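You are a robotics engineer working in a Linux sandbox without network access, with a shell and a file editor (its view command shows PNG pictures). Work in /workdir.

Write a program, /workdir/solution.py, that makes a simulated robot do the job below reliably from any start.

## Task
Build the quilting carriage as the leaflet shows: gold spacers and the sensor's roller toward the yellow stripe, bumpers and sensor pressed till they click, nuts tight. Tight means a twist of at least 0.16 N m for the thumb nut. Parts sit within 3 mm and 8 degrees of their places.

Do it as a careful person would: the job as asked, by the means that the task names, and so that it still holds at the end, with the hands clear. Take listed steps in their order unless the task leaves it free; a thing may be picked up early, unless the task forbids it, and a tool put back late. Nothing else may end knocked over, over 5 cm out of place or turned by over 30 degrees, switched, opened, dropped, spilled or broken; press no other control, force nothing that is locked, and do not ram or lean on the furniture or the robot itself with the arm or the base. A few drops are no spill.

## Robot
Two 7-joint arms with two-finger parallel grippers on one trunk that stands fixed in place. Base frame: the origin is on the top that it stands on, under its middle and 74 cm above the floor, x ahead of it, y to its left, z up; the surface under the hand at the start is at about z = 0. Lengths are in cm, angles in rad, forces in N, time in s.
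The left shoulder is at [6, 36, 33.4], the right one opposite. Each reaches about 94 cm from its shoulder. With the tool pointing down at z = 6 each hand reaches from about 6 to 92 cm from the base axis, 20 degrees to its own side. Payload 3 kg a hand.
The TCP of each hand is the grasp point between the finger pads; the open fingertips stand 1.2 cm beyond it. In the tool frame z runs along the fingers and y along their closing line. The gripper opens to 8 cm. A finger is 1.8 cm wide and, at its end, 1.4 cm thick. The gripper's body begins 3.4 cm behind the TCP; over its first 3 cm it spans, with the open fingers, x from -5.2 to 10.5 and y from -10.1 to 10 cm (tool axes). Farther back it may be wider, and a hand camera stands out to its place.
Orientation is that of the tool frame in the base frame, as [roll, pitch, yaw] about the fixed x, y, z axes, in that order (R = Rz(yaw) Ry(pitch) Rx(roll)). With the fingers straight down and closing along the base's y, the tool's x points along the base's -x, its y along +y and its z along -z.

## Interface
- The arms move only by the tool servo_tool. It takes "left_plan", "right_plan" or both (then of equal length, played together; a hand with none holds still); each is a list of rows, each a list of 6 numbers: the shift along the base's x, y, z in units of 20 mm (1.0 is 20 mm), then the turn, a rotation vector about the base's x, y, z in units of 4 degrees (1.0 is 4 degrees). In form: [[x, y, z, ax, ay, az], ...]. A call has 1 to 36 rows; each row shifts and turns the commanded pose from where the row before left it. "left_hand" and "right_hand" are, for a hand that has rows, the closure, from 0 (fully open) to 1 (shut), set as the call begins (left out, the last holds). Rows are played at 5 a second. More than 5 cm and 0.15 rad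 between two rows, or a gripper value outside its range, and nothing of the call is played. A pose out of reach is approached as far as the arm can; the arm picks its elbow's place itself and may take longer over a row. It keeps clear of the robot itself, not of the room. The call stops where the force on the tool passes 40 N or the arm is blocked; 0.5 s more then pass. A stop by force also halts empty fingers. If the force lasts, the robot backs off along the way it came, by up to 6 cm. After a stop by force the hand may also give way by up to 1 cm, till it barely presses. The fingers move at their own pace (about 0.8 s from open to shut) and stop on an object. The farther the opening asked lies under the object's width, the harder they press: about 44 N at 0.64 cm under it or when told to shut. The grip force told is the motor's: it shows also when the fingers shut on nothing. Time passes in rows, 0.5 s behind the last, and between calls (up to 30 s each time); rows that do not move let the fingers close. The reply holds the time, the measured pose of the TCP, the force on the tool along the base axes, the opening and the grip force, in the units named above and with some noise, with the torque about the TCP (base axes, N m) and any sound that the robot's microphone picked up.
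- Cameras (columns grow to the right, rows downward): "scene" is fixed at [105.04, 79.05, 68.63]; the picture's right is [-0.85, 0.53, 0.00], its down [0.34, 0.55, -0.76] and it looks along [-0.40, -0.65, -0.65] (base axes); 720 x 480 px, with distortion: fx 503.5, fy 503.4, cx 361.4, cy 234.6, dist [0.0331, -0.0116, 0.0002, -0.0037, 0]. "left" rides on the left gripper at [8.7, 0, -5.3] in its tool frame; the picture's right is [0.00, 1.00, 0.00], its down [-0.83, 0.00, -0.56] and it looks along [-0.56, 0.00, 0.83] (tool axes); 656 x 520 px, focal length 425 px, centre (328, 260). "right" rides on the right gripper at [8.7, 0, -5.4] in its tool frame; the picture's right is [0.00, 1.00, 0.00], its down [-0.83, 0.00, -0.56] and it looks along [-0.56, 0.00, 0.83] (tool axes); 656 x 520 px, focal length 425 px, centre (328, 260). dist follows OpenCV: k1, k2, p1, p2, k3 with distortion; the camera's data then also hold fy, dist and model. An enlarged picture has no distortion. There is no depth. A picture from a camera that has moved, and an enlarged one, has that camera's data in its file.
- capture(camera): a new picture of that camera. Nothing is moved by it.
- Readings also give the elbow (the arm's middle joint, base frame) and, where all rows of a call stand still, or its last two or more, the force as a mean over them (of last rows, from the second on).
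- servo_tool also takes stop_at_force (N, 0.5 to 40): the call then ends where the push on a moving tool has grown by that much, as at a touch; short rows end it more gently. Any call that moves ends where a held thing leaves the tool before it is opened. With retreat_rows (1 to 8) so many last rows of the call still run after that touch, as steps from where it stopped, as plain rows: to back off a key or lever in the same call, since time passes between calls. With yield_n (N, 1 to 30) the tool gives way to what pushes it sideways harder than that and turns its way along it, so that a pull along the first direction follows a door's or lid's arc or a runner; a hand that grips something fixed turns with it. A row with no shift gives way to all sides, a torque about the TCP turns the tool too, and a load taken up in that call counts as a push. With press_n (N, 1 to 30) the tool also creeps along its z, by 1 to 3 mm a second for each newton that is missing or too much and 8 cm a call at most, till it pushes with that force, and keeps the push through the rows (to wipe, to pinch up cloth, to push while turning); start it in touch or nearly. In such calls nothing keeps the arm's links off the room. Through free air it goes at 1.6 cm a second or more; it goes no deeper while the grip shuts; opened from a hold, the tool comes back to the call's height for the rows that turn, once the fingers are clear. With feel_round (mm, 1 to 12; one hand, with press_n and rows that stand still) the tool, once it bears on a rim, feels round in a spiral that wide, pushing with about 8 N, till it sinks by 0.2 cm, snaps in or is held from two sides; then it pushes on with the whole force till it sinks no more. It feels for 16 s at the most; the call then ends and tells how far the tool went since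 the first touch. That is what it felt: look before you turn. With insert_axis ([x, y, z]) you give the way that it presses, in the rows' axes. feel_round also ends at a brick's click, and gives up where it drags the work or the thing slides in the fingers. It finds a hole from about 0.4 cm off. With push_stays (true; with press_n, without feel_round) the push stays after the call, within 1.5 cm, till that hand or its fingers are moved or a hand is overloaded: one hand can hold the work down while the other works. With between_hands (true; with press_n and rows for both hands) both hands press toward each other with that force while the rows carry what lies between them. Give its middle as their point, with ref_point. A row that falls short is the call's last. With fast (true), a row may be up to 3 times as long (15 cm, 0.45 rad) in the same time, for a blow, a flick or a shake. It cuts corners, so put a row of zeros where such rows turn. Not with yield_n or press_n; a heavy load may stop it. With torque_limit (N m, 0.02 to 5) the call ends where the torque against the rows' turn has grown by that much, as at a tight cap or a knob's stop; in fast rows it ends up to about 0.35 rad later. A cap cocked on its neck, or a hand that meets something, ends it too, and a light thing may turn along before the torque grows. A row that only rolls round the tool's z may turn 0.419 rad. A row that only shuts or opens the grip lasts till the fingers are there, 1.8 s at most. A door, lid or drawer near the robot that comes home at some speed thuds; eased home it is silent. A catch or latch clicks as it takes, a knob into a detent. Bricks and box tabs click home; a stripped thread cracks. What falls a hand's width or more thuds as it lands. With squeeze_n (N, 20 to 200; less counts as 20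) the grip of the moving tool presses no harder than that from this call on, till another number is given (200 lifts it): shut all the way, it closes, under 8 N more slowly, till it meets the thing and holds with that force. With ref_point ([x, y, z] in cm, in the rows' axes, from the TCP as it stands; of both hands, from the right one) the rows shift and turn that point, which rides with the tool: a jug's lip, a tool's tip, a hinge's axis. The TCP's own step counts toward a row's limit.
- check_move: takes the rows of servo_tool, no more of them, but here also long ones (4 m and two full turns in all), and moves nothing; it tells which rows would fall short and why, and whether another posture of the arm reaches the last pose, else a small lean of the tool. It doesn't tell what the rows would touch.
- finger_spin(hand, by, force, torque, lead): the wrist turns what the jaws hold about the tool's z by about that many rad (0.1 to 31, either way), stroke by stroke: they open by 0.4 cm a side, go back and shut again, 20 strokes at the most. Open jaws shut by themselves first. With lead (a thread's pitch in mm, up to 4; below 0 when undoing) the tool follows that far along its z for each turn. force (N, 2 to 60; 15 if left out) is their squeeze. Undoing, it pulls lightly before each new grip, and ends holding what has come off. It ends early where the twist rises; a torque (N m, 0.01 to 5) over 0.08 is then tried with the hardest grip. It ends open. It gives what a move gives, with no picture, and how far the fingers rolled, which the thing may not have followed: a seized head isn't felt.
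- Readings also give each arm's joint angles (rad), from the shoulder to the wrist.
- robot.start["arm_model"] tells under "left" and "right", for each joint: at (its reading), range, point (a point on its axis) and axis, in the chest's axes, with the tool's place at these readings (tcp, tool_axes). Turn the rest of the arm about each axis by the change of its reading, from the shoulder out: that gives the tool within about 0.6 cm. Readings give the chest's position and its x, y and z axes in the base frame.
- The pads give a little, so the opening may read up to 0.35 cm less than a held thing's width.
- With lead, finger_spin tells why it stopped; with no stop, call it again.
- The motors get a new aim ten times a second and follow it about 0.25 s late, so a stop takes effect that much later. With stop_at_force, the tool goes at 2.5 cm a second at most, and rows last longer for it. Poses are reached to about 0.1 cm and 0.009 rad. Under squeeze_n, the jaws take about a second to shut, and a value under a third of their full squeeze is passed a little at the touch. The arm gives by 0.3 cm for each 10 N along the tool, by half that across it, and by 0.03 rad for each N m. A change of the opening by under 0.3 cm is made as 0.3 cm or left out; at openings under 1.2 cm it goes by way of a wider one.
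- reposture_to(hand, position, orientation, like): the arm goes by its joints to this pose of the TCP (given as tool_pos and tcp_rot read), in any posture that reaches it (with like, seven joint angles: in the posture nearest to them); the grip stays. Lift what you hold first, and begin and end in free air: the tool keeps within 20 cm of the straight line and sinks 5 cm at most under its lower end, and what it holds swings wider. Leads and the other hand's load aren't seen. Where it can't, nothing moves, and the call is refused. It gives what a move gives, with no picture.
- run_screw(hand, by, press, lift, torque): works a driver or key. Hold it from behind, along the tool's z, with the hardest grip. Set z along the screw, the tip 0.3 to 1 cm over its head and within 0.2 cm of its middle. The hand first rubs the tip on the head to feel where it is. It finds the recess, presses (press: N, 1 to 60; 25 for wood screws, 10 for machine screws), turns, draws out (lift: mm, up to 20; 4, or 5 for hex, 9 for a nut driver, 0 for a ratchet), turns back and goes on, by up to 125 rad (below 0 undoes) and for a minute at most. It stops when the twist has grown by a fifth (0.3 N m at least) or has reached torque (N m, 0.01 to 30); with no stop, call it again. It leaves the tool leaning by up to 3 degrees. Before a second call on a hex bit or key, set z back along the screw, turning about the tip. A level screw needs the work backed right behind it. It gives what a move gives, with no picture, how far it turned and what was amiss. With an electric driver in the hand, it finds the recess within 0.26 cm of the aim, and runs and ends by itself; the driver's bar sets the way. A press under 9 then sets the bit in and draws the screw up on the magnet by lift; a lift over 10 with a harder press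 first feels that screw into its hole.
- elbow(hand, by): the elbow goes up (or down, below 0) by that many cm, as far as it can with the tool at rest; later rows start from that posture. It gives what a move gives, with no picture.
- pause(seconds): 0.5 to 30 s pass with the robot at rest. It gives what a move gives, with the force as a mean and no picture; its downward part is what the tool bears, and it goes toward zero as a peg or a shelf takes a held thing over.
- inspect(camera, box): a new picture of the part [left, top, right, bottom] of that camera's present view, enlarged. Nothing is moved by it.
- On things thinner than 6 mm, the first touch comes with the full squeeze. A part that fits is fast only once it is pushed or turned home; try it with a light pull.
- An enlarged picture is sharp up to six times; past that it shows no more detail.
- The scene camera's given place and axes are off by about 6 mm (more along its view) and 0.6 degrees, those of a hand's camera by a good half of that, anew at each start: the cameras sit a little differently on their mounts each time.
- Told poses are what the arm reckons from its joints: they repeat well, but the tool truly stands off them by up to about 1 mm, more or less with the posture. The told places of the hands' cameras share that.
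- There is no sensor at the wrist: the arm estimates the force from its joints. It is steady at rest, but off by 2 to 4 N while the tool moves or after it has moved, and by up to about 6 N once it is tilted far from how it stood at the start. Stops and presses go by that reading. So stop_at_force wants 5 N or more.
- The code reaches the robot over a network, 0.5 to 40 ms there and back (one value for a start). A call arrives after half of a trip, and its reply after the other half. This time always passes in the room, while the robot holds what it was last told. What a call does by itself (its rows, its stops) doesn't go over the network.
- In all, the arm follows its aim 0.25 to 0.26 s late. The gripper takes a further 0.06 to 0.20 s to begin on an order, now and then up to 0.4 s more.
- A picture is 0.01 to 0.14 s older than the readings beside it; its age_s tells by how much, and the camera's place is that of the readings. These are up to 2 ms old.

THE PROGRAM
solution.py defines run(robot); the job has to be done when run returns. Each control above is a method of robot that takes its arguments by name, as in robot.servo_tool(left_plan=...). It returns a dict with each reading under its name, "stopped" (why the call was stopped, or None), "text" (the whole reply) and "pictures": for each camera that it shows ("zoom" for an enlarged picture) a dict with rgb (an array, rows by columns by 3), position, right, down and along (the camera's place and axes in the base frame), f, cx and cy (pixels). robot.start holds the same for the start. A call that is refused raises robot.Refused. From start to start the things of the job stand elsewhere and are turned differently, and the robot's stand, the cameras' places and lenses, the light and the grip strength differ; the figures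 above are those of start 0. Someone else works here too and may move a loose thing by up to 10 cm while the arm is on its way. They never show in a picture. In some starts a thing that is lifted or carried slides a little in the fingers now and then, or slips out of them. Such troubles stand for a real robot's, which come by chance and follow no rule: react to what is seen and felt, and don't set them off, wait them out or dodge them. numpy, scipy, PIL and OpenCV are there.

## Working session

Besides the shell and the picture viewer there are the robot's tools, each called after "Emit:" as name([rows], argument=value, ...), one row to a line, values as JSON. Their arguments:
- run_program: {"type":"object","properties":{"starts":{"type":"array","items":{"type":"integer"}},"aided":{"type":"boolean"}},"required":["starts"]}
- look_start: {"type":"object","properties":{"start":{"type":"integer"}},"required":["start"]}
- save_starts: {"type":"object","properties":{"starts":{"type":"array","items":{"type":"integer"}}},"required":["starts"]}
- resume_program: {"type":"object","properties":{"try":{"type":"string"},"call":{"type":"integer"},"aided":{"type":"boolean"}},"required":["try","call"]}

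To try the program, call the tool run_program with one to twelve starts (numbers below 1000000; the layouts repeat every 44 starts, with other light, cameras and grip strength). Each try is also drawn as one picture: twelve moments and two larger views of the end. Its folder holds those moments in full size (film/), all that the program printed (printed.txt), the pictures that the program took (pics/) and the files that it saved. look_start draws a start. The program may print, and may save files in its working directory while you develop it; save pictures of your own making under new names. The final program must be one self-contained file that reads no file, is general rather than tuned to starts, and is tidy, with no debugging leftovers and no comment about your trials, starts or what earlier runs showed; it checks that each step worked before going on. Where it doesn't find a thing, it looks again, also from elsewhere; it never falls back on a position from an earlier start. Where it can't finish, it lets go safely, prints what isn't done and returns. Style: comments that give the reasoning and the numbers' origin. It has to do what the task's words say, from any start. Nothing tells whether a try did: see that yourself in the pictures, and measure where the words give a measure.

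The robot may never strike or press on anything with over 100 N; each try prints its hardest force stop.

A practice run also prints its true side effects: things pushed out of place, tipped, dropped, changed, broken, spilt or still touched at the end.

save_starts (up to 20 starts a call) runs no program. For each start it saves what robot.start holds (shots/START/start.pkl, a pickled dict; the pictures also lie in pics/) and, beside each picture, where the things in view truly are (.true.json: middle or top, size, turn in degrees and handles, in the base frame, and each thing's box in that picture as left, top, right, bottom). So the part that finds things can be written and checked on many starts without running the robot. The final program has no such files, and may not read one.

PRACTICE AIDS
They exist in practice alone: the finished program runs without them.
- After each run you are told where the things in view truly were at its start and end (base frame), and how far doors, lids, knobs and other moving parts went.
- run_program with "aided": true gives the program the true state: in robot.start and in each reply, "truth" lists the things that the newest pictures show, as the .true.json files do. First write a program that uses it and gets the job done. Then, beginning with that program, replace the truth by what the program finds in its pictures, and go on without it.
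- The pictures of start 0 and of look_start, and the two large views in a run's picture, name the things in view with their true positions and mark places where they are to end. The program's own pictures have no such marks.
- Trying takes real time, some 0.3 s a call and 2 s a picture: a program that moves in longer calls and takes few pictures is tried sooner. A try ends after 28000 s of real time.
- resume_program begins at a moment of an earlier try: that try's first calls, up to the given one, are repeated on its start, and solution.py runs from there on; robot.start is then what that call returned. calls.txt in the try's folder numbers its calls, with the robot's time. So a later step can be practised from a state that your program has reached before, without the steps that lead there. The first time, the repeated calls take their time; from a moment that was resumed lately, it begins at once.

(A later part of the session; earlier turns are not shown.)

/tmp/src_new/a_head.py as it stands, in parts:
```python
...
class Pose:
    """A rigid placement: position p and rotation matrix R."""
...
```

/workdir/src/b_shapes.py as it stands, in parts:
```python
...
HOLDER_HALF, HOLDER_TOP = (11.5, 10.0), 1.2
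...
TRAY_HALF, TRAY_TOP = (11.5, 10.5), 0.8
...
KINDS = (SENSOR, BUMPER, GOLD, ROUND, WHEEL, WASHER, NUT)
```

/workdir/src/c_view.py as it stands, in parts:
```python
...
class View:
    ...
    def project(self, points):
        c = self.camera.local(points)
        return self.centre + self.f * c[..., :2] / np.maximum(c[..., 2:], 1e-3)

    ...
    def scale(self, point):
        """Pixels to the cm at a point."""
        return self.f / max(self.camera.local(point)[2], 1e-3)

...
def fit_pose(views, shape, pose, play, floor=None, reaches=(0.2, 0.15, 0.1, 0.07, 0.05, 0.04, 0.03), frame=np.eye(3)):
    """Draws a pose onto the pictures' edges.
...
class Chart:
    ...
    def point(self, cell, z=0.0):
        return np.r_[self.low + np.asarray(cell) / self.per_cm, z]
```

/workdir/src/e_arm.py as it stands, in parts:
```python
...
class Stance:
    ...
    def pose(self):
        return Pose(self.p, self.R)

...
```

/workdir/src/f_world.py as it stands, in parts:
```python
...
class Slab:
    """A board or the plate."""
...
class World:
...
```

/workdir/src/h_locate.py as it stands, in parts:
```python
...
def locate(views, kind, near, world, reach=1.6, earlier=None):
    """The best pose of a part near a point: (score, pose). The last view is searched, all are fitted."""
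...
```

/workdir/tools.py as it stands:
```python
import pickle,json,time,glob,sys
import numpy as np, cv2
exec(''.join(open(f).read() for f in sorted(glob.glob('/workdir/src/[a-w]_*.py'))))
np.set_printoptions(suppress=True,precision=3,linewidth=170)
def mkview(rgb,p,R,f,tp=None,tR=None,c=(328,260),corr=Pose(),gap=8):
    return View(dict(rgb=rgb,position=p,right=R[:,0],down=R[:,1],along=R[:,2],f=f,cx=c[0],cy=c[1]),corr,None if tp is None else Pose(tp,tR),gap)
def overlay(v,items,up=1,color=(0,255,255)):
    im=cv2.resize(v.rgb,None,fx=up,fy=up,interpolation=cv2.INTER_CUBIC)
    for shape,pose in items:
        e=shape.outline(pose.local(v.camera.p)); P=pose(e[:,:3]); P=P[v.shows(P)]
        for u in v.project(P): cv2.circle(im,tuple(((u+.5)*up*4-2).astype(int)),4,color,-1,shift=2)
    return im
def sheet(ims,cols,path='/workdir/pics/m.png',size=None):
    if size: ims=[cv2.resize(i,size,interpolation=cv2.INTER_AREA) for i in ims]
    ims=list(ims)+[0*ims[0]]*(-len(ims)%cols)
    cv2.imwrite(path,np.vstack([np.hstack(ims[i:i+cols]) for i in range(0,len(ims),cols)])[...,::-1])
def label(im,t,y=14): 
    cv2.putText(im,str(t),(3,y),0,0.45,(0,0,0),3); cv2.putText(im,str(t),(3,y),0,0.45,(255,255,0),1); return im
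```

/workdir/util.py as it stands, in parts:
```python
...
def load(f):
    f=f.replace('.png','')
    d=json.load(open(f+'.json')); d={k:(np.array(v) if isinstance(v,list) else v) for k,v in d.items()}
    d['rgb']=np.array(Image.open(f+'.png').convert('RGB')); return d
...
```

Emit:
run_program(starts=[0,10,25,3,7,42])

```text
start 0: the program ran to its end; ended at 148 s after 162 calls; force stops 0; side effects: none; picture: runs/012_start0/film.png
truly, at the start (base frame, cm): carriage plate middle [56.0, 14.0, 2.5], turned 90.0 degrees; hexagonal spacer middle [42.2, 14.7, 0.6], turned -71.0 degrees; steel washer middle [64.2, 33.7, 2.2], turned 87.0 degrees; grooved wheel middle [51.0, -21.0, 1.6], turned 90.0 degrees; hexagonal spacer middle [63.0, -22.1, 1.4], turned 141.0 degrees; grooved wheel middle [70.8, 4.0, 0.8], turned -47.0 degrees; steel washer middle [58.6, 33.9, 2.2], turned 87.0 degrees; round spacer middle [69.1, -23.0, 0.9], turned 84.0 degrees; steel washer middle [53.0, 34.2, 2.2], turned 87.0 degrees; grooved wheel middle [53.6, -32.5, 0.8], turned 52.0 degrees; round spacer middle [59.8, -12.5, 1.4], turned -15.0 degrees; grooved wheel middle [47.8, -3.8, 1.6], turned 157.0 degrees; steel washer middle [47.4, 34.5, 2.2], turned 87.0 degrees; thumb nut middle [42.6, 37.3, 0.8], turned -53.0 degrees; stitch sensor middle [51.3, 47.1, 2.2], turned 87.0 degrees; thumb nut middle [58.9, 39.7, 2.0], turned 87.0 degrees
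truly, at the end (base frame, cm): carriage plate middle [56.0, 14.0, 2.5], turned 90.0 degrees; hexagonal spacer middle [42.2, 14.7, 0.6], turned -71.0 degrees; steel washer middle [64.2, 33.7, 2.2], turned 87.0 degrees; grooved wheel middle [51.0, -21.0, 1.6], turned 90.0 degrees; hexagonal spacer middle [63.0, -22.1, 1.4], turned 141.0 degrees; grooved wheel middle [70.8, 4.0, 0.8], turned -47.0 degrees; steel washer middle [58.6, 33.9, 2.2], turned 87.0 degrees; round spacer middle [69.1, -23.0, 0.9], turned 84.0 degrees; steel washer middle [53.0, 34.2, 2.2], turned 87.0 degrees; grooved wheel middle [53.6, -32.5, 0.8], turned 52.0 degrees; round spacer middle [59.8, -12.5, 1.4], turned -15.0 degrees; grooved wheel middle [47.8, -3.8, 1.6], turned 157.0 degrees; steel washer middle [47.4, 34.5, 2.2], turned 87.0 degrees; thumb nut middle [42.6, 37.3, 0.8], turned -53.0 degrees; stitch sensor middle [51.3, 47.1, 2.2], turned 87.0 degrees; thumb nut middle [58.9, 39.7, 2.0], turned 87.0 degrees

start 10: the program ran to its end; ended at 145 s after 162 calls; force stops 0; side effects: none; picture: runs/012_start10/film.png
truly, at the start (base frame, cm): carriage plate middle [56.7, 15.8, 2.5], turned 87.0 degrees; hexagonal spacer middle [44.2, -3.2, 1.1], turned -163.0 degrees; steel washer middle [64.4, 34.5, 2.2], turned 90.0 degrees; grooved wheel middle [51.0, -21.0, 1.6], turned 90.0 degrees; hexagonal spacer middle [73.3, 18.3, 0.6], turned 163.0 degrees; grooved wheel middle [55.7, -33.8, 0.8], turned 78.0 degrees; steel washer middle [58.8, 34.5, 2.2], turned 90.0 degrees; round spacer middle [71.0, 6.8, 0.6], turned 47.0 degrees; steel washer middle [53.2, 34.5, 2.2], turned 90.0 degrees; grooved wheel middle [62.0, -23.7, 1.6], turned -15.0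 degrees; round spacer middle [48.5, -11.0, 1.4], turned -35.0 degrees; grooved wheel middle [71.5, -19.2, 0.8], turned -49.0 degrees; steel washer middle [47.6, 34.5, 2.2], turned 90.0 degrees; thumb nut middle [55.2, 55.1, 0.8], turned -85.0 degrees; stitch sensor middle [50.9, 47.3, 2.2], turned 90.0 degrees; thumb nut middle [58.8, 40.3, 2.0], turned 90.0 degrees
truly, at the end (base frame, cm): carriage plate middle [56.7, 15.8, 2.5], turned 87.0 degrees; hexagonal spacer middle [44.2, -3.2, 1.1], turned -163.0 degrees; steel washer middle [64.4, 34.5, 2.2], turned 90.0 degrees; grooved wheel middle [51.0, -21.0, 1.6], turned 90.0 degrees; hexagonal spacer middle [68.4, 14.8, 0.6], turned 153.0 degrees; grooved wheel middle [55.7, -33.8, 0.8], turned 78.0 degrees; steel washer middle [58.8, 34.5, 2.2], turned 90.0 degrees; round spacer middle [71.0, 6.8, 0.6], turned 47.0 degrees; steel washer middle [53.2, 34.5, 2.2], turned 90.0 degrees; grooved wheel middle [62.0, -23.7, 1.6], turned -15.0 degrees; round spacer middle [48.5, -11.0, 1.4], turned -35.0 degrees; grooved wheel middle [71.5, -19.2, 0.8], turned -49.0 degrees; steel washer middle [47.6, 34.5, 2.2], turned 90.0 degrees; thumb nut middle [55.2, 55.1, 0.8], turned -85.0 degrees; stitch sensor middle [50.9, 47.3, 2.2], turned 90.0 degrees; thumb nut middle [58.8, 40.3, 2.0], turned 90.0 degrees

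start 25: the program ran to its end; ended at 147 s after 162 calls; force stops 0; side effects: none; picture: runs/012_start25/film.png
truly, at the start (base frame, cm): carriage plate middle [55.9, 15.0, 2.5], turned 90.0 degrees; hexagonal spacer middle [50.1, -11.7, 1.4], turned -132.0 degrees; steel washer middle [64.4, 34.5, 2.2], turned 90.0 degrees; grooved wheel middle [53.2, -20.4, 1.6], turned 95.0 degrees; hexagonal spacer middle [32.8, -13.3, 0.6], turned -112.0 degrees; grooved wheel middle [56.7, -33.9, 0.8], turned 11.0 degrees; steel washer middle [58.8, 34.5, 2.2], turned 90.0 degrees; round spacer middle [70.4, -19.3, 1.0], turned -66.0 degrees; steel washer middle [53.2, 34.5, 2.2], turned 90.0 degrees; grooved wheel middle [63.4, -24.6, 1.3], turned 15.0 degrees; round spacer middle [47.3, -19.6, 1.4], turned 161.0 degrees; grooved wheel middle [70.8, 13.1, 0.8], turned -5.0 degrees; steel washer middle [47.6, 34.5, 2.2], turned 90.0 degrees; thumb nut middle [69.8, 42.1, 1.3], turned -90.0 degrees; stitch sensor middle [50.9, 47.3, 2.2], turned 90.0 degrees; thumb nut middle [58.8, 40.3, 2.0], turned 90.0 degrees
truly, at the end (base frame, cm): carriage plate middle [55.9, 15.0, 2.5], turned 90.0 degrees; hexagonal spacer middle [50.1, -11.7, 1.4], turned -132.0 degrees; steel washer middle [64.4, 34.5, 2.2], turned 90.0 degrees; grooved wheel middle [53.2, -20.4, 1.6], turned 95.0 degrees; hexagonal spacer middle [32.8, -13.3, 0.6], turned -112.0 degrees; grooved wheel middle [56.7, -33.9, 0.8], turned 11.0 degrees; steel washer middle [58.8, 34.5, 2.2], turned 90.0 degrees; round spacer middle [70.4, -19.3, 1.0], turned -66.0 degrees; steel washer middle [53.2, 34.5, 2.2], turned 90.0 degrees; grooved wheel middle [63.4, -24.6, 1.3], turned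 15.0 degrees; round spacer middle [47.3, -19.6, 1.4], turned 161.0 degrees; grooved wheel middle [70.8, 13.1, 0.8], turned -5.0 degrees; steel washer middle [47.6, 34.5, 2.2], turned 90.0 degrees; thumb nut middle [69.8, 42.1, 1.3], turned -90.0 degrees; stitch sensor middle [50.9, 47.3, 2.2], turned 90.0 degrees; thumb nut middle [58.8, 40.3, 2.0], turned 90.0 degrees

start 3: the program ran to its end; ended at 138 s after 157 calls; force stops 0; side effects: none; picture: runs/012_start3/film.png
truly, at the start (base frame, cm): carriage plate middle [57.6, 15.5, 2.5], turned 94.0 degrees; hexagonal spacer middle [71.5, -14.5, 0.6], turned -147.0 degrees; steel washer middle [64.4, 34.5, 2.2], turned 90.0 degrees; grooved wheel middle [51.0, -21.0, 1.6], turned 90.0 degrees; hexagonal spacer middle [35.2, -18.3, 0.6], turned -44.0 degrees; grooved wheel middle [72.4, 3.0, 0.8], turned -43.0 degrees; steel washer middle [58.8, 34.5, 2.2], turned 90.0 degrees; round spacer middle [74.9, -3.9, 0.6], turned 87.0 degrees; steel washer middle [53.2, 34.5, 2.2], turned 90.0 degrees; grooved wheel middle [58.5, -4.8, 1.6], turned -139.0 degrees; round spacer middle [42.7, 23.1, 0.6], turned 96.0 degrees; grooved wheel middle [47.2, -13.0, 1.6], turned -162.0 degrees; steel washer middle [47.6, 34.5, 2.2], turned 90.0 degrees; thumb nut middle [43.5, 31.2, 1.1], turned 12.0 degrees; stitch sensor middle [50.9, 47.3, 2.2], turned 90.0 degrees; thumb nut middle [58.8, 40.3, 2.0], turned 90.0 degrees
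truly, at the end (base frame, cm): carriage plate middle [57.6, 15.5, 2.5], turned 94.0 degrees; hexagonal spacer middle [71.5, -14.5, 0.6], turned -147.0 degrees; steel washer middle [64.4, 34.5, 2.2], turned 90.0 degrees; grooved wheel middle [51.0, -21.0, 1.6], turned 90.0 degrees; hexagonal spacer middle [35.2, -18.3, 0.6], turned -44.0 degrees; grooved wheel middle [72.4, 3.0, 0.8], turned -43.0 degrees; steel washer middle [58.8, 34.5, 2.2], turned 90.0 degrees; round spacer middle [74.9, -3.9, 0.6], turned 87.0 degrees; steel washer middle [53.2, 34.5, 2.2], turned 90.0 degrees; grooved wheel middle [58.5, -4.8, 1.6], turned -139.0 degrees; round spacer middle [42.7, 23.1, 0.6], turned 96.0 degrees; grooved wheel middle [47.2, -13.0, 1.6], turned -162.0 degrees; steel washer middle [47.6, 34.5, 2.2], turned 90.0 degrees; thumb nut middle [43.5, 31.2, 1.1], turned 12.0 degrees; stitch sensor middle [50.9, 47.3, 2.2], turned 90.0 degrees; thumb nut middle [58.8, 40.3, 2.0], turned 90.0 degrees

start 7: the program ran to its end; ended at 148 s after 160 calls; force stops 0; side effects: none; picture: runs/012_start7/film.png
truly, at the start (base frame, cm): carriage plate middle [56.0, 14.0, 2.5], turned 90.0 degrees; hexagonal spacer middle [42.2, 5.0, 0.6], turned 154.0 degrees; steel washer middle [64.4, 34.5, 2.2], turned 90.0 degrees; grooved wheel middle [51.0, -21.0, 1.6], turned 90.0 degrees; hexagonal spacer middle [71.3, 13.5, 0.6], turned 57.0 degrees; grooved wheel middle [32.3, -10.5, 0.8], turned 154.0 degrees; steel washer middle [58.8, 34.5, 2.2], turned 90.0 degrees; round spacer middle [41.8, 16.9, 0.6], turned -50.0 degrees; steel washer middle [53.2, 34.5, 2.2], turned 90.0 degrees; grooved wheel middle [71.8, -3.5, 0.8], turned 148.0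 degrees; round spacer middle [40.0, 10.0, 0.6], turned 134.0 degrees; grooved wheel middle [67.8, -12.6, 1.6], turned 133.0 degrees; steel washer middle [47.6, 34.5, 2.2], turned 90.0 degrees; thumb nut middle [42.1, 33.8, 0.8], turned 137.0 degrees; stitch sensor middle [50.9, 47.3, 2.2], turned 90.0 degrees; thumb nut middle [58.8, 40.3, 2.0], turned 90.0 degrees
truly, at the end (base frame, cm): carriage plate middle [56.0, 14.0, 2.5], turned 90.0 degrees; hexagonal spacer middle [42.2, 5.0, 0.6], turned 154.0 degrees; steel washer middle [64.4, 34.5, 2.2], turned 90.0 degrees; grooved wheel middle [51.0, -21.0, 1.6], turned 90.0 degrees; hexagonal spacer middle [71.3, 13.5, 0.6], turned 57.0 degrees; grooved wheel middle [32.3, -10.5, 0.8], turned 154.0 degrees; steel washer middle [58.8, 34.5, 2.2], turned 90.0 degrees; round spacer middle [41.8, 16.9, 0.6], turned -50.0 degrees; steel washer middle [53.2, 34.5, 2.2], turned 90.0 degrees; grooved wheel middle [71.8, -3.5, 0.8], turned 148.0 degrees; round spacer middle [40.0, 10.0, 0.6], turned 134.0 degrees; grooved wheel middle [67.8, -12.6, 1.6], turned 133.0 degrees; steel washer middle [47.6, 34.5, 2.2], turned 90.0 degrees; thumb nut middle [42.1, 33.8, 0.8], turned 137.0 degrees; stitch sensor middle [50.9, 47.3, 2.2], turned 90.0 degrees; thumb nut middle [58.8, 40.3, 2.0], turned 90.0 degrees

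start 42: the program ran to its end; ended at 165 s after 340 calls; force stops 0; side effects: none; picture: runs/012_start42/film.png
truly, at the start (base frame, cm): carriage plate middle [44.5, -1.3, 2.5], turned 37.0 degrees; hexagonal spacer middle [41.0, -27.1, 0.6], turned -37.0 degrees; steel washer middle [62.9, 7.1, 2.2], turned 45.0 degrees; grooved wheel middle [14.1, -22.6, 1.6], turned 45.0 degrees; hexagonal spacer middle [27.4, -13.2, 1.4], turned 82.0 degrees; grooved wheel middle [19.9, -43.3, 0.8], turned -30.0 degrees; steel washer middle [58.9, 11.1, 2.2], turned 45.0 degrees; round spacer middle [33.7, 7.9, 0.6], turned -83.0 degrees; steel washer middle [54.9, 15.0, 2.2], turned 45.0 degrees; grooved wheel middle [28.6, -21.6, 1.6], turned -154.0 degrees; round spacer middle [33.9, -33.6, 0.6], turned -177.0 degrees; grooved wheel middle [16.6, -8.8, 1.3], turned -112.0 degrees; steel washer middle [51.0, 19.0, 2.2], turned 45.0 degrees; thumb nut middle [72.0, 24.0, 0.8], turned 49.0 degrees; stitch sensor middle [62.4, 25.7, 2.2], turned 45.0 degrees; thumb nut middle [63.0, 15.2, 2.0], turned 45.0 degrees
truly, at the end (base frame, cm): carriage plate middle [44.5, -1.3, 2.5], turned 37.0 degrees; hexagonal spacer middle [41.0, -27.1, 0.6], turned -37.0 degrees; steel washer middle [62.9, 7.1, 2.2], turned 45.0 degrees; grooved wheel middle [14.1, -22.6, 1.6], turned 45.0 degrees; hexagonal spacer middle [27.4, -13.2, 1.4], turned 82.0 degrees; grooved wheel middle [19.9, -43.3, 0.8], turned -30.0 degrees; steel washer middle [58.9, 11.1, 2.2], turned 45.0 degrees; round spacer middle [33.7, 7.9, 0.6], turned -83.0 degrees; steel washer middle [54.9, 15.0, 2.2], turned 45.0 degrees; grooved wheel middle [28.6, -21.6, 1.6], turned -154.0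 degrees; round spacer middle [33.9, -33.6, 0.6], turned -177.0 degrees; grooved wheel middle [8.0, -8.1, 0.8], turned -119.0 degrees; steel washer middle [51.0, 19.0, 2.2], turned 45.0 degrees; thumb nut middle [72.0, 24.0, 0.8], turned 49.0 degrees; stitch sensor middle [62.4, 25.7, 2.2], turned 45.0 degrees; thumb nut middle [63.0, 15.2, 2.0], turned 45.0 degrees
```

```bash
cd /workdir && cat runs/012_*/log.txt | cut -c1-150 | grep -v "^[0-9]" | head -70; cat > t6.py <<'E'
from tools import *
def V(v):
    w=mkview(v['rgb'],v['p'],v['R'],v['f'],v['tp'],v['tR'],v['c'],Pose(**v['corr']),v.get('gap',8)); w.mat=v['mat']; return w
def loadclose(st,run='012'):
    d=pickle.load(open(f'runs/{run}_start{st}/close.pkl','rb'))
    w=World(Pose(**d['plate'])); w.boards=[Slab(Pose(**d['boards'][0]),HOLDER_HALF,HOLDER_TOP),Slab(Pose(**d['boards'][1]),TRAY_HALF,TRAY_TOP)]; w.leaflet=Pose(**d['leaflet'])
    return w,[([k for k in KINDS if k.name==n][0],p,V(a),V(b)) for n,p,a,b in d['items']]
def crop(v,shape,pose,r,size=200):
    im=overlay(v,[(shape,pose)]); c=v.project(pose.p); h=r*v.scale(pose.p)
    M=np.array([[size/2/h,0,size/2-c[0]*size/2/h],[0,size/2/h,size/2-c[1]*size/2/h]])
    return cv2.warpAffine(cv2.GaussianBlur(im,(0,0),0.5),M,(size,size))
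if __name__=='__main__':
    ims=[]
    for st in sys.argv[1:]:
        w,items=loadclose(st)
        for k,p,a,b in items:
            t=time.time(); s1,p1=locate([a],k,p,w); t1=time.time()-t
            s2,p2=locate([a,b],k,p1.p,w,0.8,p1); t2=time.time()-t-t1
            p3=fit_pose([a,b],k.shape,p2,(.3,.3,.3,5,5,5))
            print(st,k.name[:6],f'{s1:.2f} {s2:.2f}',p1.p.round(2),round(p1.tilt),(p2.p-p1.p).round(2),round(p2.tilt),(p3.p-p2.p).round(2),round(p3.tilt),f'{t1:.1f} {t2:.1f}')
            ims+=[label(crop(a,k.shape,p1,k.radius+.8),f'{s1:.2f} t{p1.tilt:.0f}'),label(crop(b,k.shape,p2,k.radius+.8),f'{s2:.2f} t{p2.tilt:.0f}')]
    sheet(ims,10)
E
python3 t6.py 25 10
```

```text
calib [ 1.8200e-01 -4.2000e-02  4.1100e-01 -1.0000e-03  2.0000e-03 -2.0000e-03
  5.5956e+01  1.4068e+01  6.8000e-02 -1.1300e-01] 1.62 5
calib [-1.5700e-01  1.3100e-01  4.7000e-01  2.0000e-03  2.0000e-03  1.0000e-03
  5.5994e+01  1.3970e+01  6.7000e-02  8.5000e-02] 4.58 5
leaflet 2.0 [33.90806771 11.42237416  0.        ] -5.9
azure [0.66]
crimson [1.0, 0.97]
gold [0.98, 0.66, 0.35, 0.18]
steel [0.87, 0.84, 0.84, 0.84, 0.83, 0.71, 0.53, 0.44]
white [0.97, 0.97, 0.96, 0.96, 0.35, 0.18]
purple [0.9, 0.82, 0.73, 0.71]
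calib [ 1.6800e-01 -1.7100e-01 -3.5100e-01  0.0000e+00 -2.0000e-03 -6.0000e-03
  5.6650e+01  1.5785e+01 -2.2000e-02 -3.3060e+00] 0.78 6
calib [-1.0000e-03 -1.1000e-02 -1.2800e-01 -5.0000e-03  8.0000e-03 -5.0000e-03
  5.6726e+01  1.5619e+01 -1.9000e-02 -3.6540e+00] 3.29 6
leaflet 1.93 [33.46734993 12.45640809  0.        ] -7.7
azure [0.63]
crimson [0.99, 0.98]
gold [0.97, 0.97, 0.35, 0.18]
steel [0.95, 0.87, 0.83, 0.82, 0.81, 0.81, 0.49, 0.43]
white [0.96, 0.96, 0.96, 0.94, 0.36, 0.18]
purple [0.92, 0.88, 0.8, 0.78]
calib [-1.3400e-01 -5.0000e-02 -1.2100e-01 -1.0000e-03  3.0000e-03  0.0000e+00
  5.5850e+01  1.4949e+01  3.8000e-02  1.1300e-01] 0.98 6
calib [ 1.7800e-01  2.2000e-02 -6.1200e-01  7.0000e-03 -4.0000e-03 -0.0000e+00
  5.5878e+01  1.4932e+01 -1.2200e-01  1.8600e-01] 1.63 6
leaflet 2.01 [35.19004327 13.32837523  0.        ] -2.8
azure [0.66]
crimson [1.0, 0.99]
gold [1.0, 0.92, 0.34, 0.22]
steel [0.89, 0.85, 0.83, 0.83, 0.8, 0.77, 0.39, 0.33]
white [0.96, 0.96, 0.96, 0.96, 0.38, 0.18]
purple [0.8, 0.75, 0.71, 0.5]
calib [-2.2400e-01  6.0000e-03  3.4000e-01 -6.0000e-03 -3.0000e-03  1.0000e-03
  5.7730e+01  1.5425e+01 -1.0000e-03  4.1760e+00] 1.99 5
calib [-2.1900e-01  2.8800e-01 -3.5700e-01  0.0000e+00 -6.0000e-03 -3.0000e-03
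  5.7725e+01  1.5377e+01  1.5300e-01  4.5200e+00] 4.72 6
leaflet 1.87 [34.25387332 11.54146669  0.        ] 0.5
azure [0.62]
crimson [0.99, 0.98]
gold [1.0, 0.98, 0.36, 0.29]
steel [0.96, 0.93, 0.83, 0.83, 0.83, 0.83, 0.43, 0.38]
white [0.96, 0.96, 0.96, 0.95, 0.28, 0.18]
purple [0.96, 0.82, 0.78, 0.47]
calib [ 1.6000e-02  4.7000e-02  2.4100e-01 -7.0000e-03 -6.0000e-03  3.0000e-03
  4.4524e+01 -1.3230e+00  5.4000e-02 -5.2780e+01] 1.11 6
calib [ 3.8000e-02 -1.8700e-01 -2.9800e-01 -3.0000e-03 -3.0000e-03  1.0000e-03
  4.4512e+01 -1.4130e+00  1.5000e-02 -5.2589e+01] 2.87 6
leaflet 2.03 [28.91325991 14.89485186  0.        ] -45.6
azure [0.69]
crimson [1.0, 1.0]
gold [0.98, 0.88, 0.34, 0.32]
steel [0.96, 0.95, 0.87, 0.85, 0.85, 0.85, 0.5, 0.39]
white [0.96, 0.96, 0.95, 0.93, 0.22, 0.18]
purple [0.94, 0.93, 0.87, 0.85]
wheel [ 19.81325991 -43.30514814   1.4       ] no hand camera gets a view of the place
calib [-2.5000e-01 -3.6200e-01  1.6000e-02  3.0000e-03  5.0000e-03 -1.0000e-03
  5.6049e+01  1.3989e+01  9.2000e-02  5.0000e-02] 1.88 6
calib [-3.1000e-01  2.0000e-03 -1.4100e-01 -1.0000e-03 -1.0000e-03  0.0000e+00
  5.5992e+01  1.3932e+01 -4.7000e-02 -3.6000e-02] 1.71 6
leaflet 1.79 [35.45409001 16.91443667  0.        ] 3.0
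azure [0.63]
crimson [1.0, 0.98]
gold [0.99, 0.96, 0.36, 0.18]
steel [0.97, 0.96, 0.86, 0.85, 0.83, 0.81, 0.41, 0.37]
white [0.97, 0.96, 0.96, 0.96, 0.37, 0.19]
purple [0.94, 0.93, 0.76, 0.74]
25 bumper 1.28 1.28 [60.86 58.82  1.  ] 90 [ 0.   -0.01  0.01] 90 [0.02 0.01 0.05] 90 0.2 0.3
25 thumb  1.27 1.28 [43.26 47.58  1.36] 54 [0.   0.01 0.02] 54 [0.02 0.01 0.06] 54 0.3 0.4
25 sensor 1.36 1.33 [49.71 47.22  2.05] 0 [0.   0.   0.02] 0 [0.03 0.02 0.06] 1 0.1 0.2
25 thumb  1.35 1.33 [70.   42.02  1.34] 90 [ 0.01  0.01 -0.  ] 90 [-0.   -0.   -0.01] 90 0.2 0.3
25 thumb  1.39 1.33 [53.19 40.24  2.26] 0 [-0.01  0.01  0.01] 0 [0.03 0.04 0.15] 1 0.2 0.3
25 thumb  1.40 1.31 [58.75 40.24  2.26] 0 [-0.02  0.01  0.01] 0 [0.07 0.01 0.19] 2 0.2 0.3
25 washer 1.42 1.40 [47.52 34.43  2.15] 0 [-0.    0.01  0.  ] 0 [0.02 0.   0.03] 1 0.2 0.3
25 bumper 1.34 1.33 [40.98 27.61  1.  ] 90 [ 0.    0.01 -0.01] 90 [-0.01  0.   -0.04] 90 0.2 0.2
25 wheel 1.40 1.34 [70.76 13.05  0.8 ] 0 [-0.    0.02 -0.01] 0 [-0.01 -0.01 -0.04] 0 0.2 0.2
25 gold s 1.38 1.41 [ 50.09 -11.76   1.4 ] 0 [-0.02 -0.    0.  ] 0 [0.02 0.01 0.03] 0 0.3 0.3
25 gold s 1.35 1.36 [ 32.84 -13.4    0.6 ] 0 [0.01 0.01 0.01] 0 [0.   0.01 0.04] 1 0.3 0.3
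25 round  1.24 1.13 [ 70.43 -19.29   1.04] 36 [ 0.02  0.02 -0.  ] 35 [ 0.01 -0.   -0.02] 35 0.2 0.3
25 round  1.33 1.29 [ 47.29 -19.61   1.4 ] 0 [-0.  0. -0.] 0 [ 0.01 -0.01 -0.05] 1 0.2 0.3
25 wheel 1.34 1.32 [ 53.25 -20.39   1.6 ] 0 [ 0.01 -0.01  0.01] 0 [-0.    0.01  0.03] 1 0.1 0.2
25 wheel 1.29 1.29 [ 63.39 -24.64   1.28] 12 [-0.01 -0.   -0.02] 12 [ 0.   -0.01 -0.02] 12 0.2 0.4
25 wheel 1.29 1.30 [ 56.71 -33.94   0.8 ] 0 [ 0.01 -0.01  0.01] 0 [-0.02  0.03  0.08] 0 0.2 0.2
10 bumper 1.29 1.29 [49.76 59.86  1.  ] 90 [ 0.01 -0.    0.  ] 90 [0.   0.   0.01] 90 0.2 0.2
10 thumb  1.37 1.33 [55.27 55.02  1.06] 0 [-0.   -0.01  0.  ] 0 [0.02 0.01 0.07] 0 0.2 0.3
10 sensor 1.36 1.36 [49.85 47.21  2.05] 0 [0.   0.01 0.01] 0 [0.02 0.02 0.03] 1 0.1 0.2
10 thumb  1.25 1.23 [68.74 45.09  1.29] 25 [0. 0. 0.] 25 [0.01 0.02 0.07] 26 0.3 0.4
10 thumb  1.40 1.37 [58.88 40.19  2.26] 0 [-0.01 -0.    0.01] 0 [0.02 0.02 0.1 ] 1 0.2 0.3
10 thumb  1.40 1.36 [53.27 40.21  2.26] 0 [0.   0.01 0.  ] 0 [0.   0.01 0.05] 1 0.2 0.3
10 washer 1.41 1.36 [47.66 34.4   2.15] 0 [-0.01  0.01  0.01] 0 [0.04 0.01 0.1 ] 3 0.1 0.3
10 bumper 1.30 1.07 [70.91 30.51  1.01] 90 [-0.04 -0.06  0.  ] 90 [0.09 0.05 0.18] 91 0.2 0.2
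10 gold s 1.43 0.76 [73.38 18.12  0.6 ] 0 [-0. -0.  0.] 0 [-0.   -0.   -0.03] 0 0.3 0.3
10 round  1.33 1.29 [71.01  6.58  0.6 ] 0 [ 0.01 -0.01  0.01] 0 [0.02 0.02 0.05] 2 0.1 0.2
10 gold s 1.45 1.44 [44.21 -3.34  1.04] 36 [-0.01  0.    0.02] 35 [0.01 0.01 0.05] 36 0.4 0.4
10 round  1.39 1.24 [ 48.49 -11.15   1.4 ] 0 [ 0.01 -0.    0.  ] 0 [0.04 0.03 0.07] 2 0.1 0.2
10 wheel 1.30 1.33 [ 71.47 -19.19   0.8 ] 0 [ 0.   -0.01  0.01] 0 [-0.01  0.01  0.02] 0 0.2 0.2
10 wheel 1.33 1.33 [ 51.   -20.96   1.6 ] 0 [-0.   -0.01  0.01] 0 [-0.01  0.01  0.02] 0 0.2 0.2
10 wheel 1.30 1.32 [ 62.01 -23.66   1.6 ] 0 [0.01 0.   0.01] 0 [-0.01  0.01  0.02] 0 0.3 0.2
10 wheel 1.33 1.30 [ 55.7  -33.79   0.8 ] 0 [-0.02  0.   -0.  ] 0 [-0.01  0.01  0.02] 0 0.2 0.2
```

View /workdir/pics/m.png

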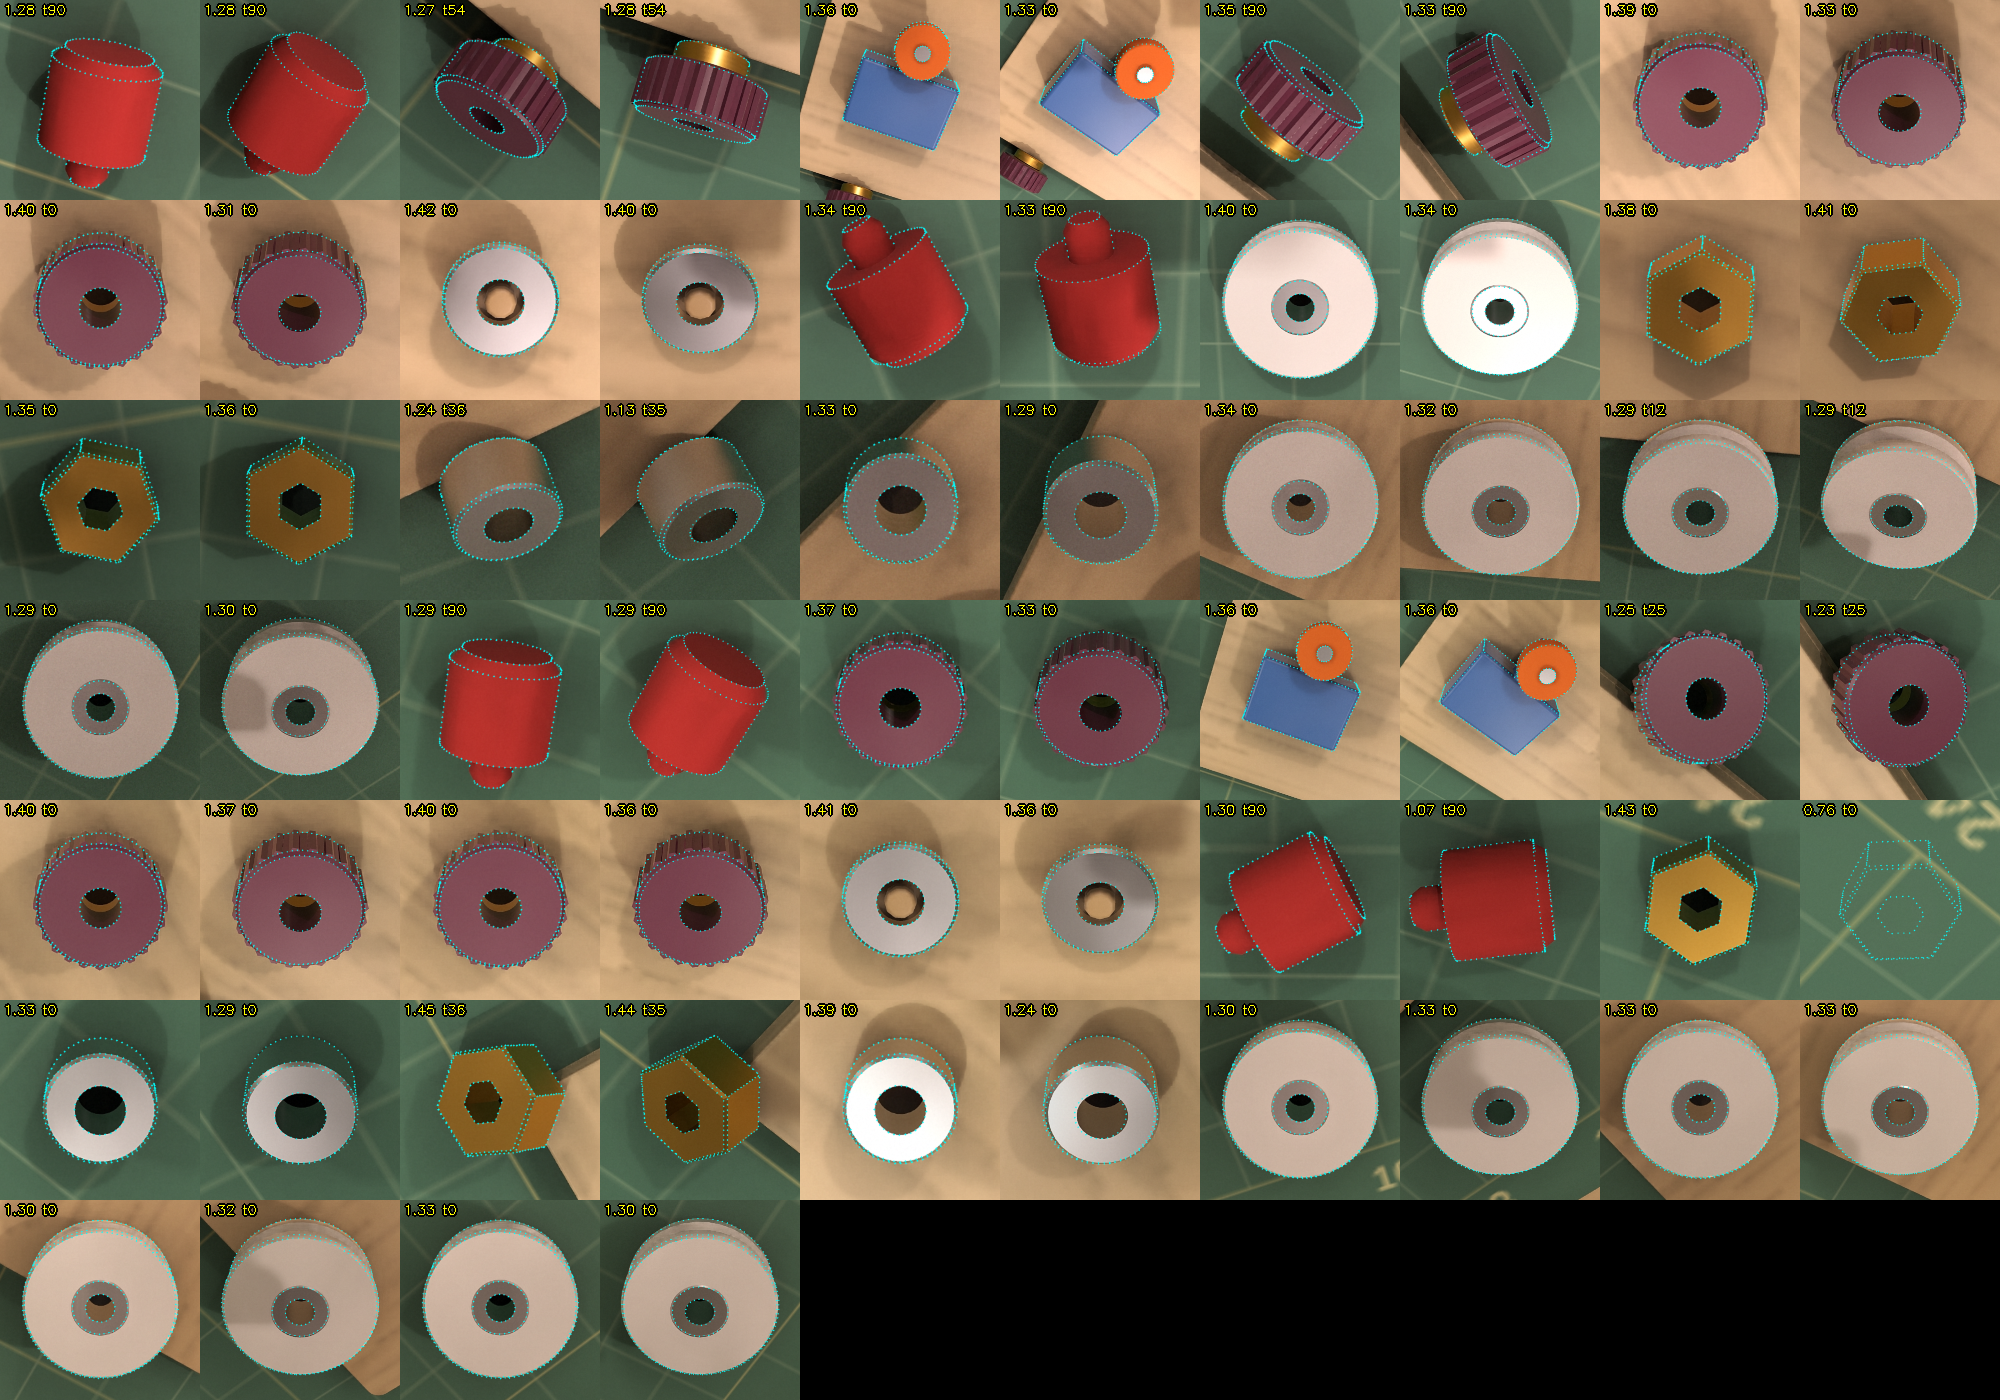

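```bash
cd /workdir && python3 t6.py 0 3 7 42 | awk '{ok=1; for(i=3;i<=5;i++) if ($i+0>0.3 && $i+0<1.22 && $i !~ /\[/) ok=0; if(!ok) print}'; python3 - <<'E'
from PIL import Image
a=Image.open('/workdir/runs/011_start42/pics/013_right.png').crop((0,360,220,520)).resize((880,640),Image.LANCZOS)
b=Image.open('/workdir/runs/011_start42/pics/020_right.png').crop((436,360,656,520)).resize((880,640),Image.LANCZOS)
M=Image.new('RGB',(1760,640)); M.paste(a,(0,0)); M.paste(b,(880,0)); M.point(lambda v:255*(v/255)**0.6).save('/workdir/pics/m.png')
E
```

```text
0 sensor 1.18 1.14 [50.21 47.    2.05] 0 [-0.02  0.04  0.01] 0 [0.02 0.09 0.09] 1 0.1 0.2
0 round  0.64 1.11 [ 68.91 -22.98   1.01] 89 [ 0.15  0.   -0.  ] 89 [ 0.02 -0.03 -0.08] 90 0.2 0.3
3 thumb  1.26 1.14 [44.64 53.96  1.34] 90 [ 0.  0. -0.] 90 [-0.02 -0.01 -0.09] 90 0.2 0.2
3 bumper 1.27 1.21 [57.74 53.78  1.01] 89 [ 0.01 -0.01 -0.01] 90 [0.02 0.01 0.06] 90 0.2 0.2
3 thumb  1.37 1.20 [53.34 40.14  2.25] 0 [-0.    0.01  0.  ] 0 [0.06 0.02 0.21] 1 0.2 0.3
3 thumb  1.20 1.02 [43.9  31.15  2.49] 26 [-0.39 -0.13 -1.21] 22 [0.09 0.06 0.25] 23 0.3 0.5
3 round  1.36 1.17 [42.82 22.91  0.6 ] 0 [ 0.03 -0.04  0.  ] 0 [0.02 0.03 0.06] 3 0.1 0.2
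3 wheel 1.11 1.10 [72.51  2.77  0.94] 3 [-0.01 -0.01 -0.07] 2 [0.03 0.04 0.12] 0 0.2 0.3
3 wheel 1.18 1.18 [58.59 -5.08  1.61] 0 [0.01 0.03 0.13] 3 [0.01 0.03 0.07] 1 0.3 0.5
3 round  1.30 1.14 [74.94 -4.12  0.6 ] 0 [-0.01  0.01  0.  ] 0 [0.07 0.05 0.22] 1 0.1 0.2
3 wheel 1.24 1.14 [ 47.18 -13.25   1.61] 0 [0.   0.01 0.01] 0 [0.03 0.01 0.1 ] 1 0.2 0.2
3 wheel 1.20 1.13 [ 51.08 -21.32   1.61] 0 [-0.01  0.01  0.01] 0 [0.02 0.08 0.17] 1 0.2 0.3
7 thumb  1.32 1.21 [62.65 55.17  1.05] 0 [-0.    0.01  0.  ] 0 [0.03 0.02 0.14] 1 0.2 0.3
7 wheel 1.18 1.21 [ 67.72 -12.67   1.55] 20 [-0.01 -0.01  0.02] 20 [0.   0.01 0.03] 20 0.3 0.5
42 bumper 1.08 1.23 [74.6  27.42  1.13] 103 [ 0.01  0.01 -0.13] 90 [ 0.02  0.01 -0.03] 90 0.2 0.3
42 sensor 0.98 1.33 [61.43 26.31  2.05] 0 [0.12 0.13 0.02] 0 [ 0.01 -0.    0.01] 1 0.1 0.2
42 wheel 1.23 0.63 [16.5  -8.93  1.28] 12 [0. 0. 0.] 12 [-0.01 -0.    0.04] 12 0.2 0.4
```

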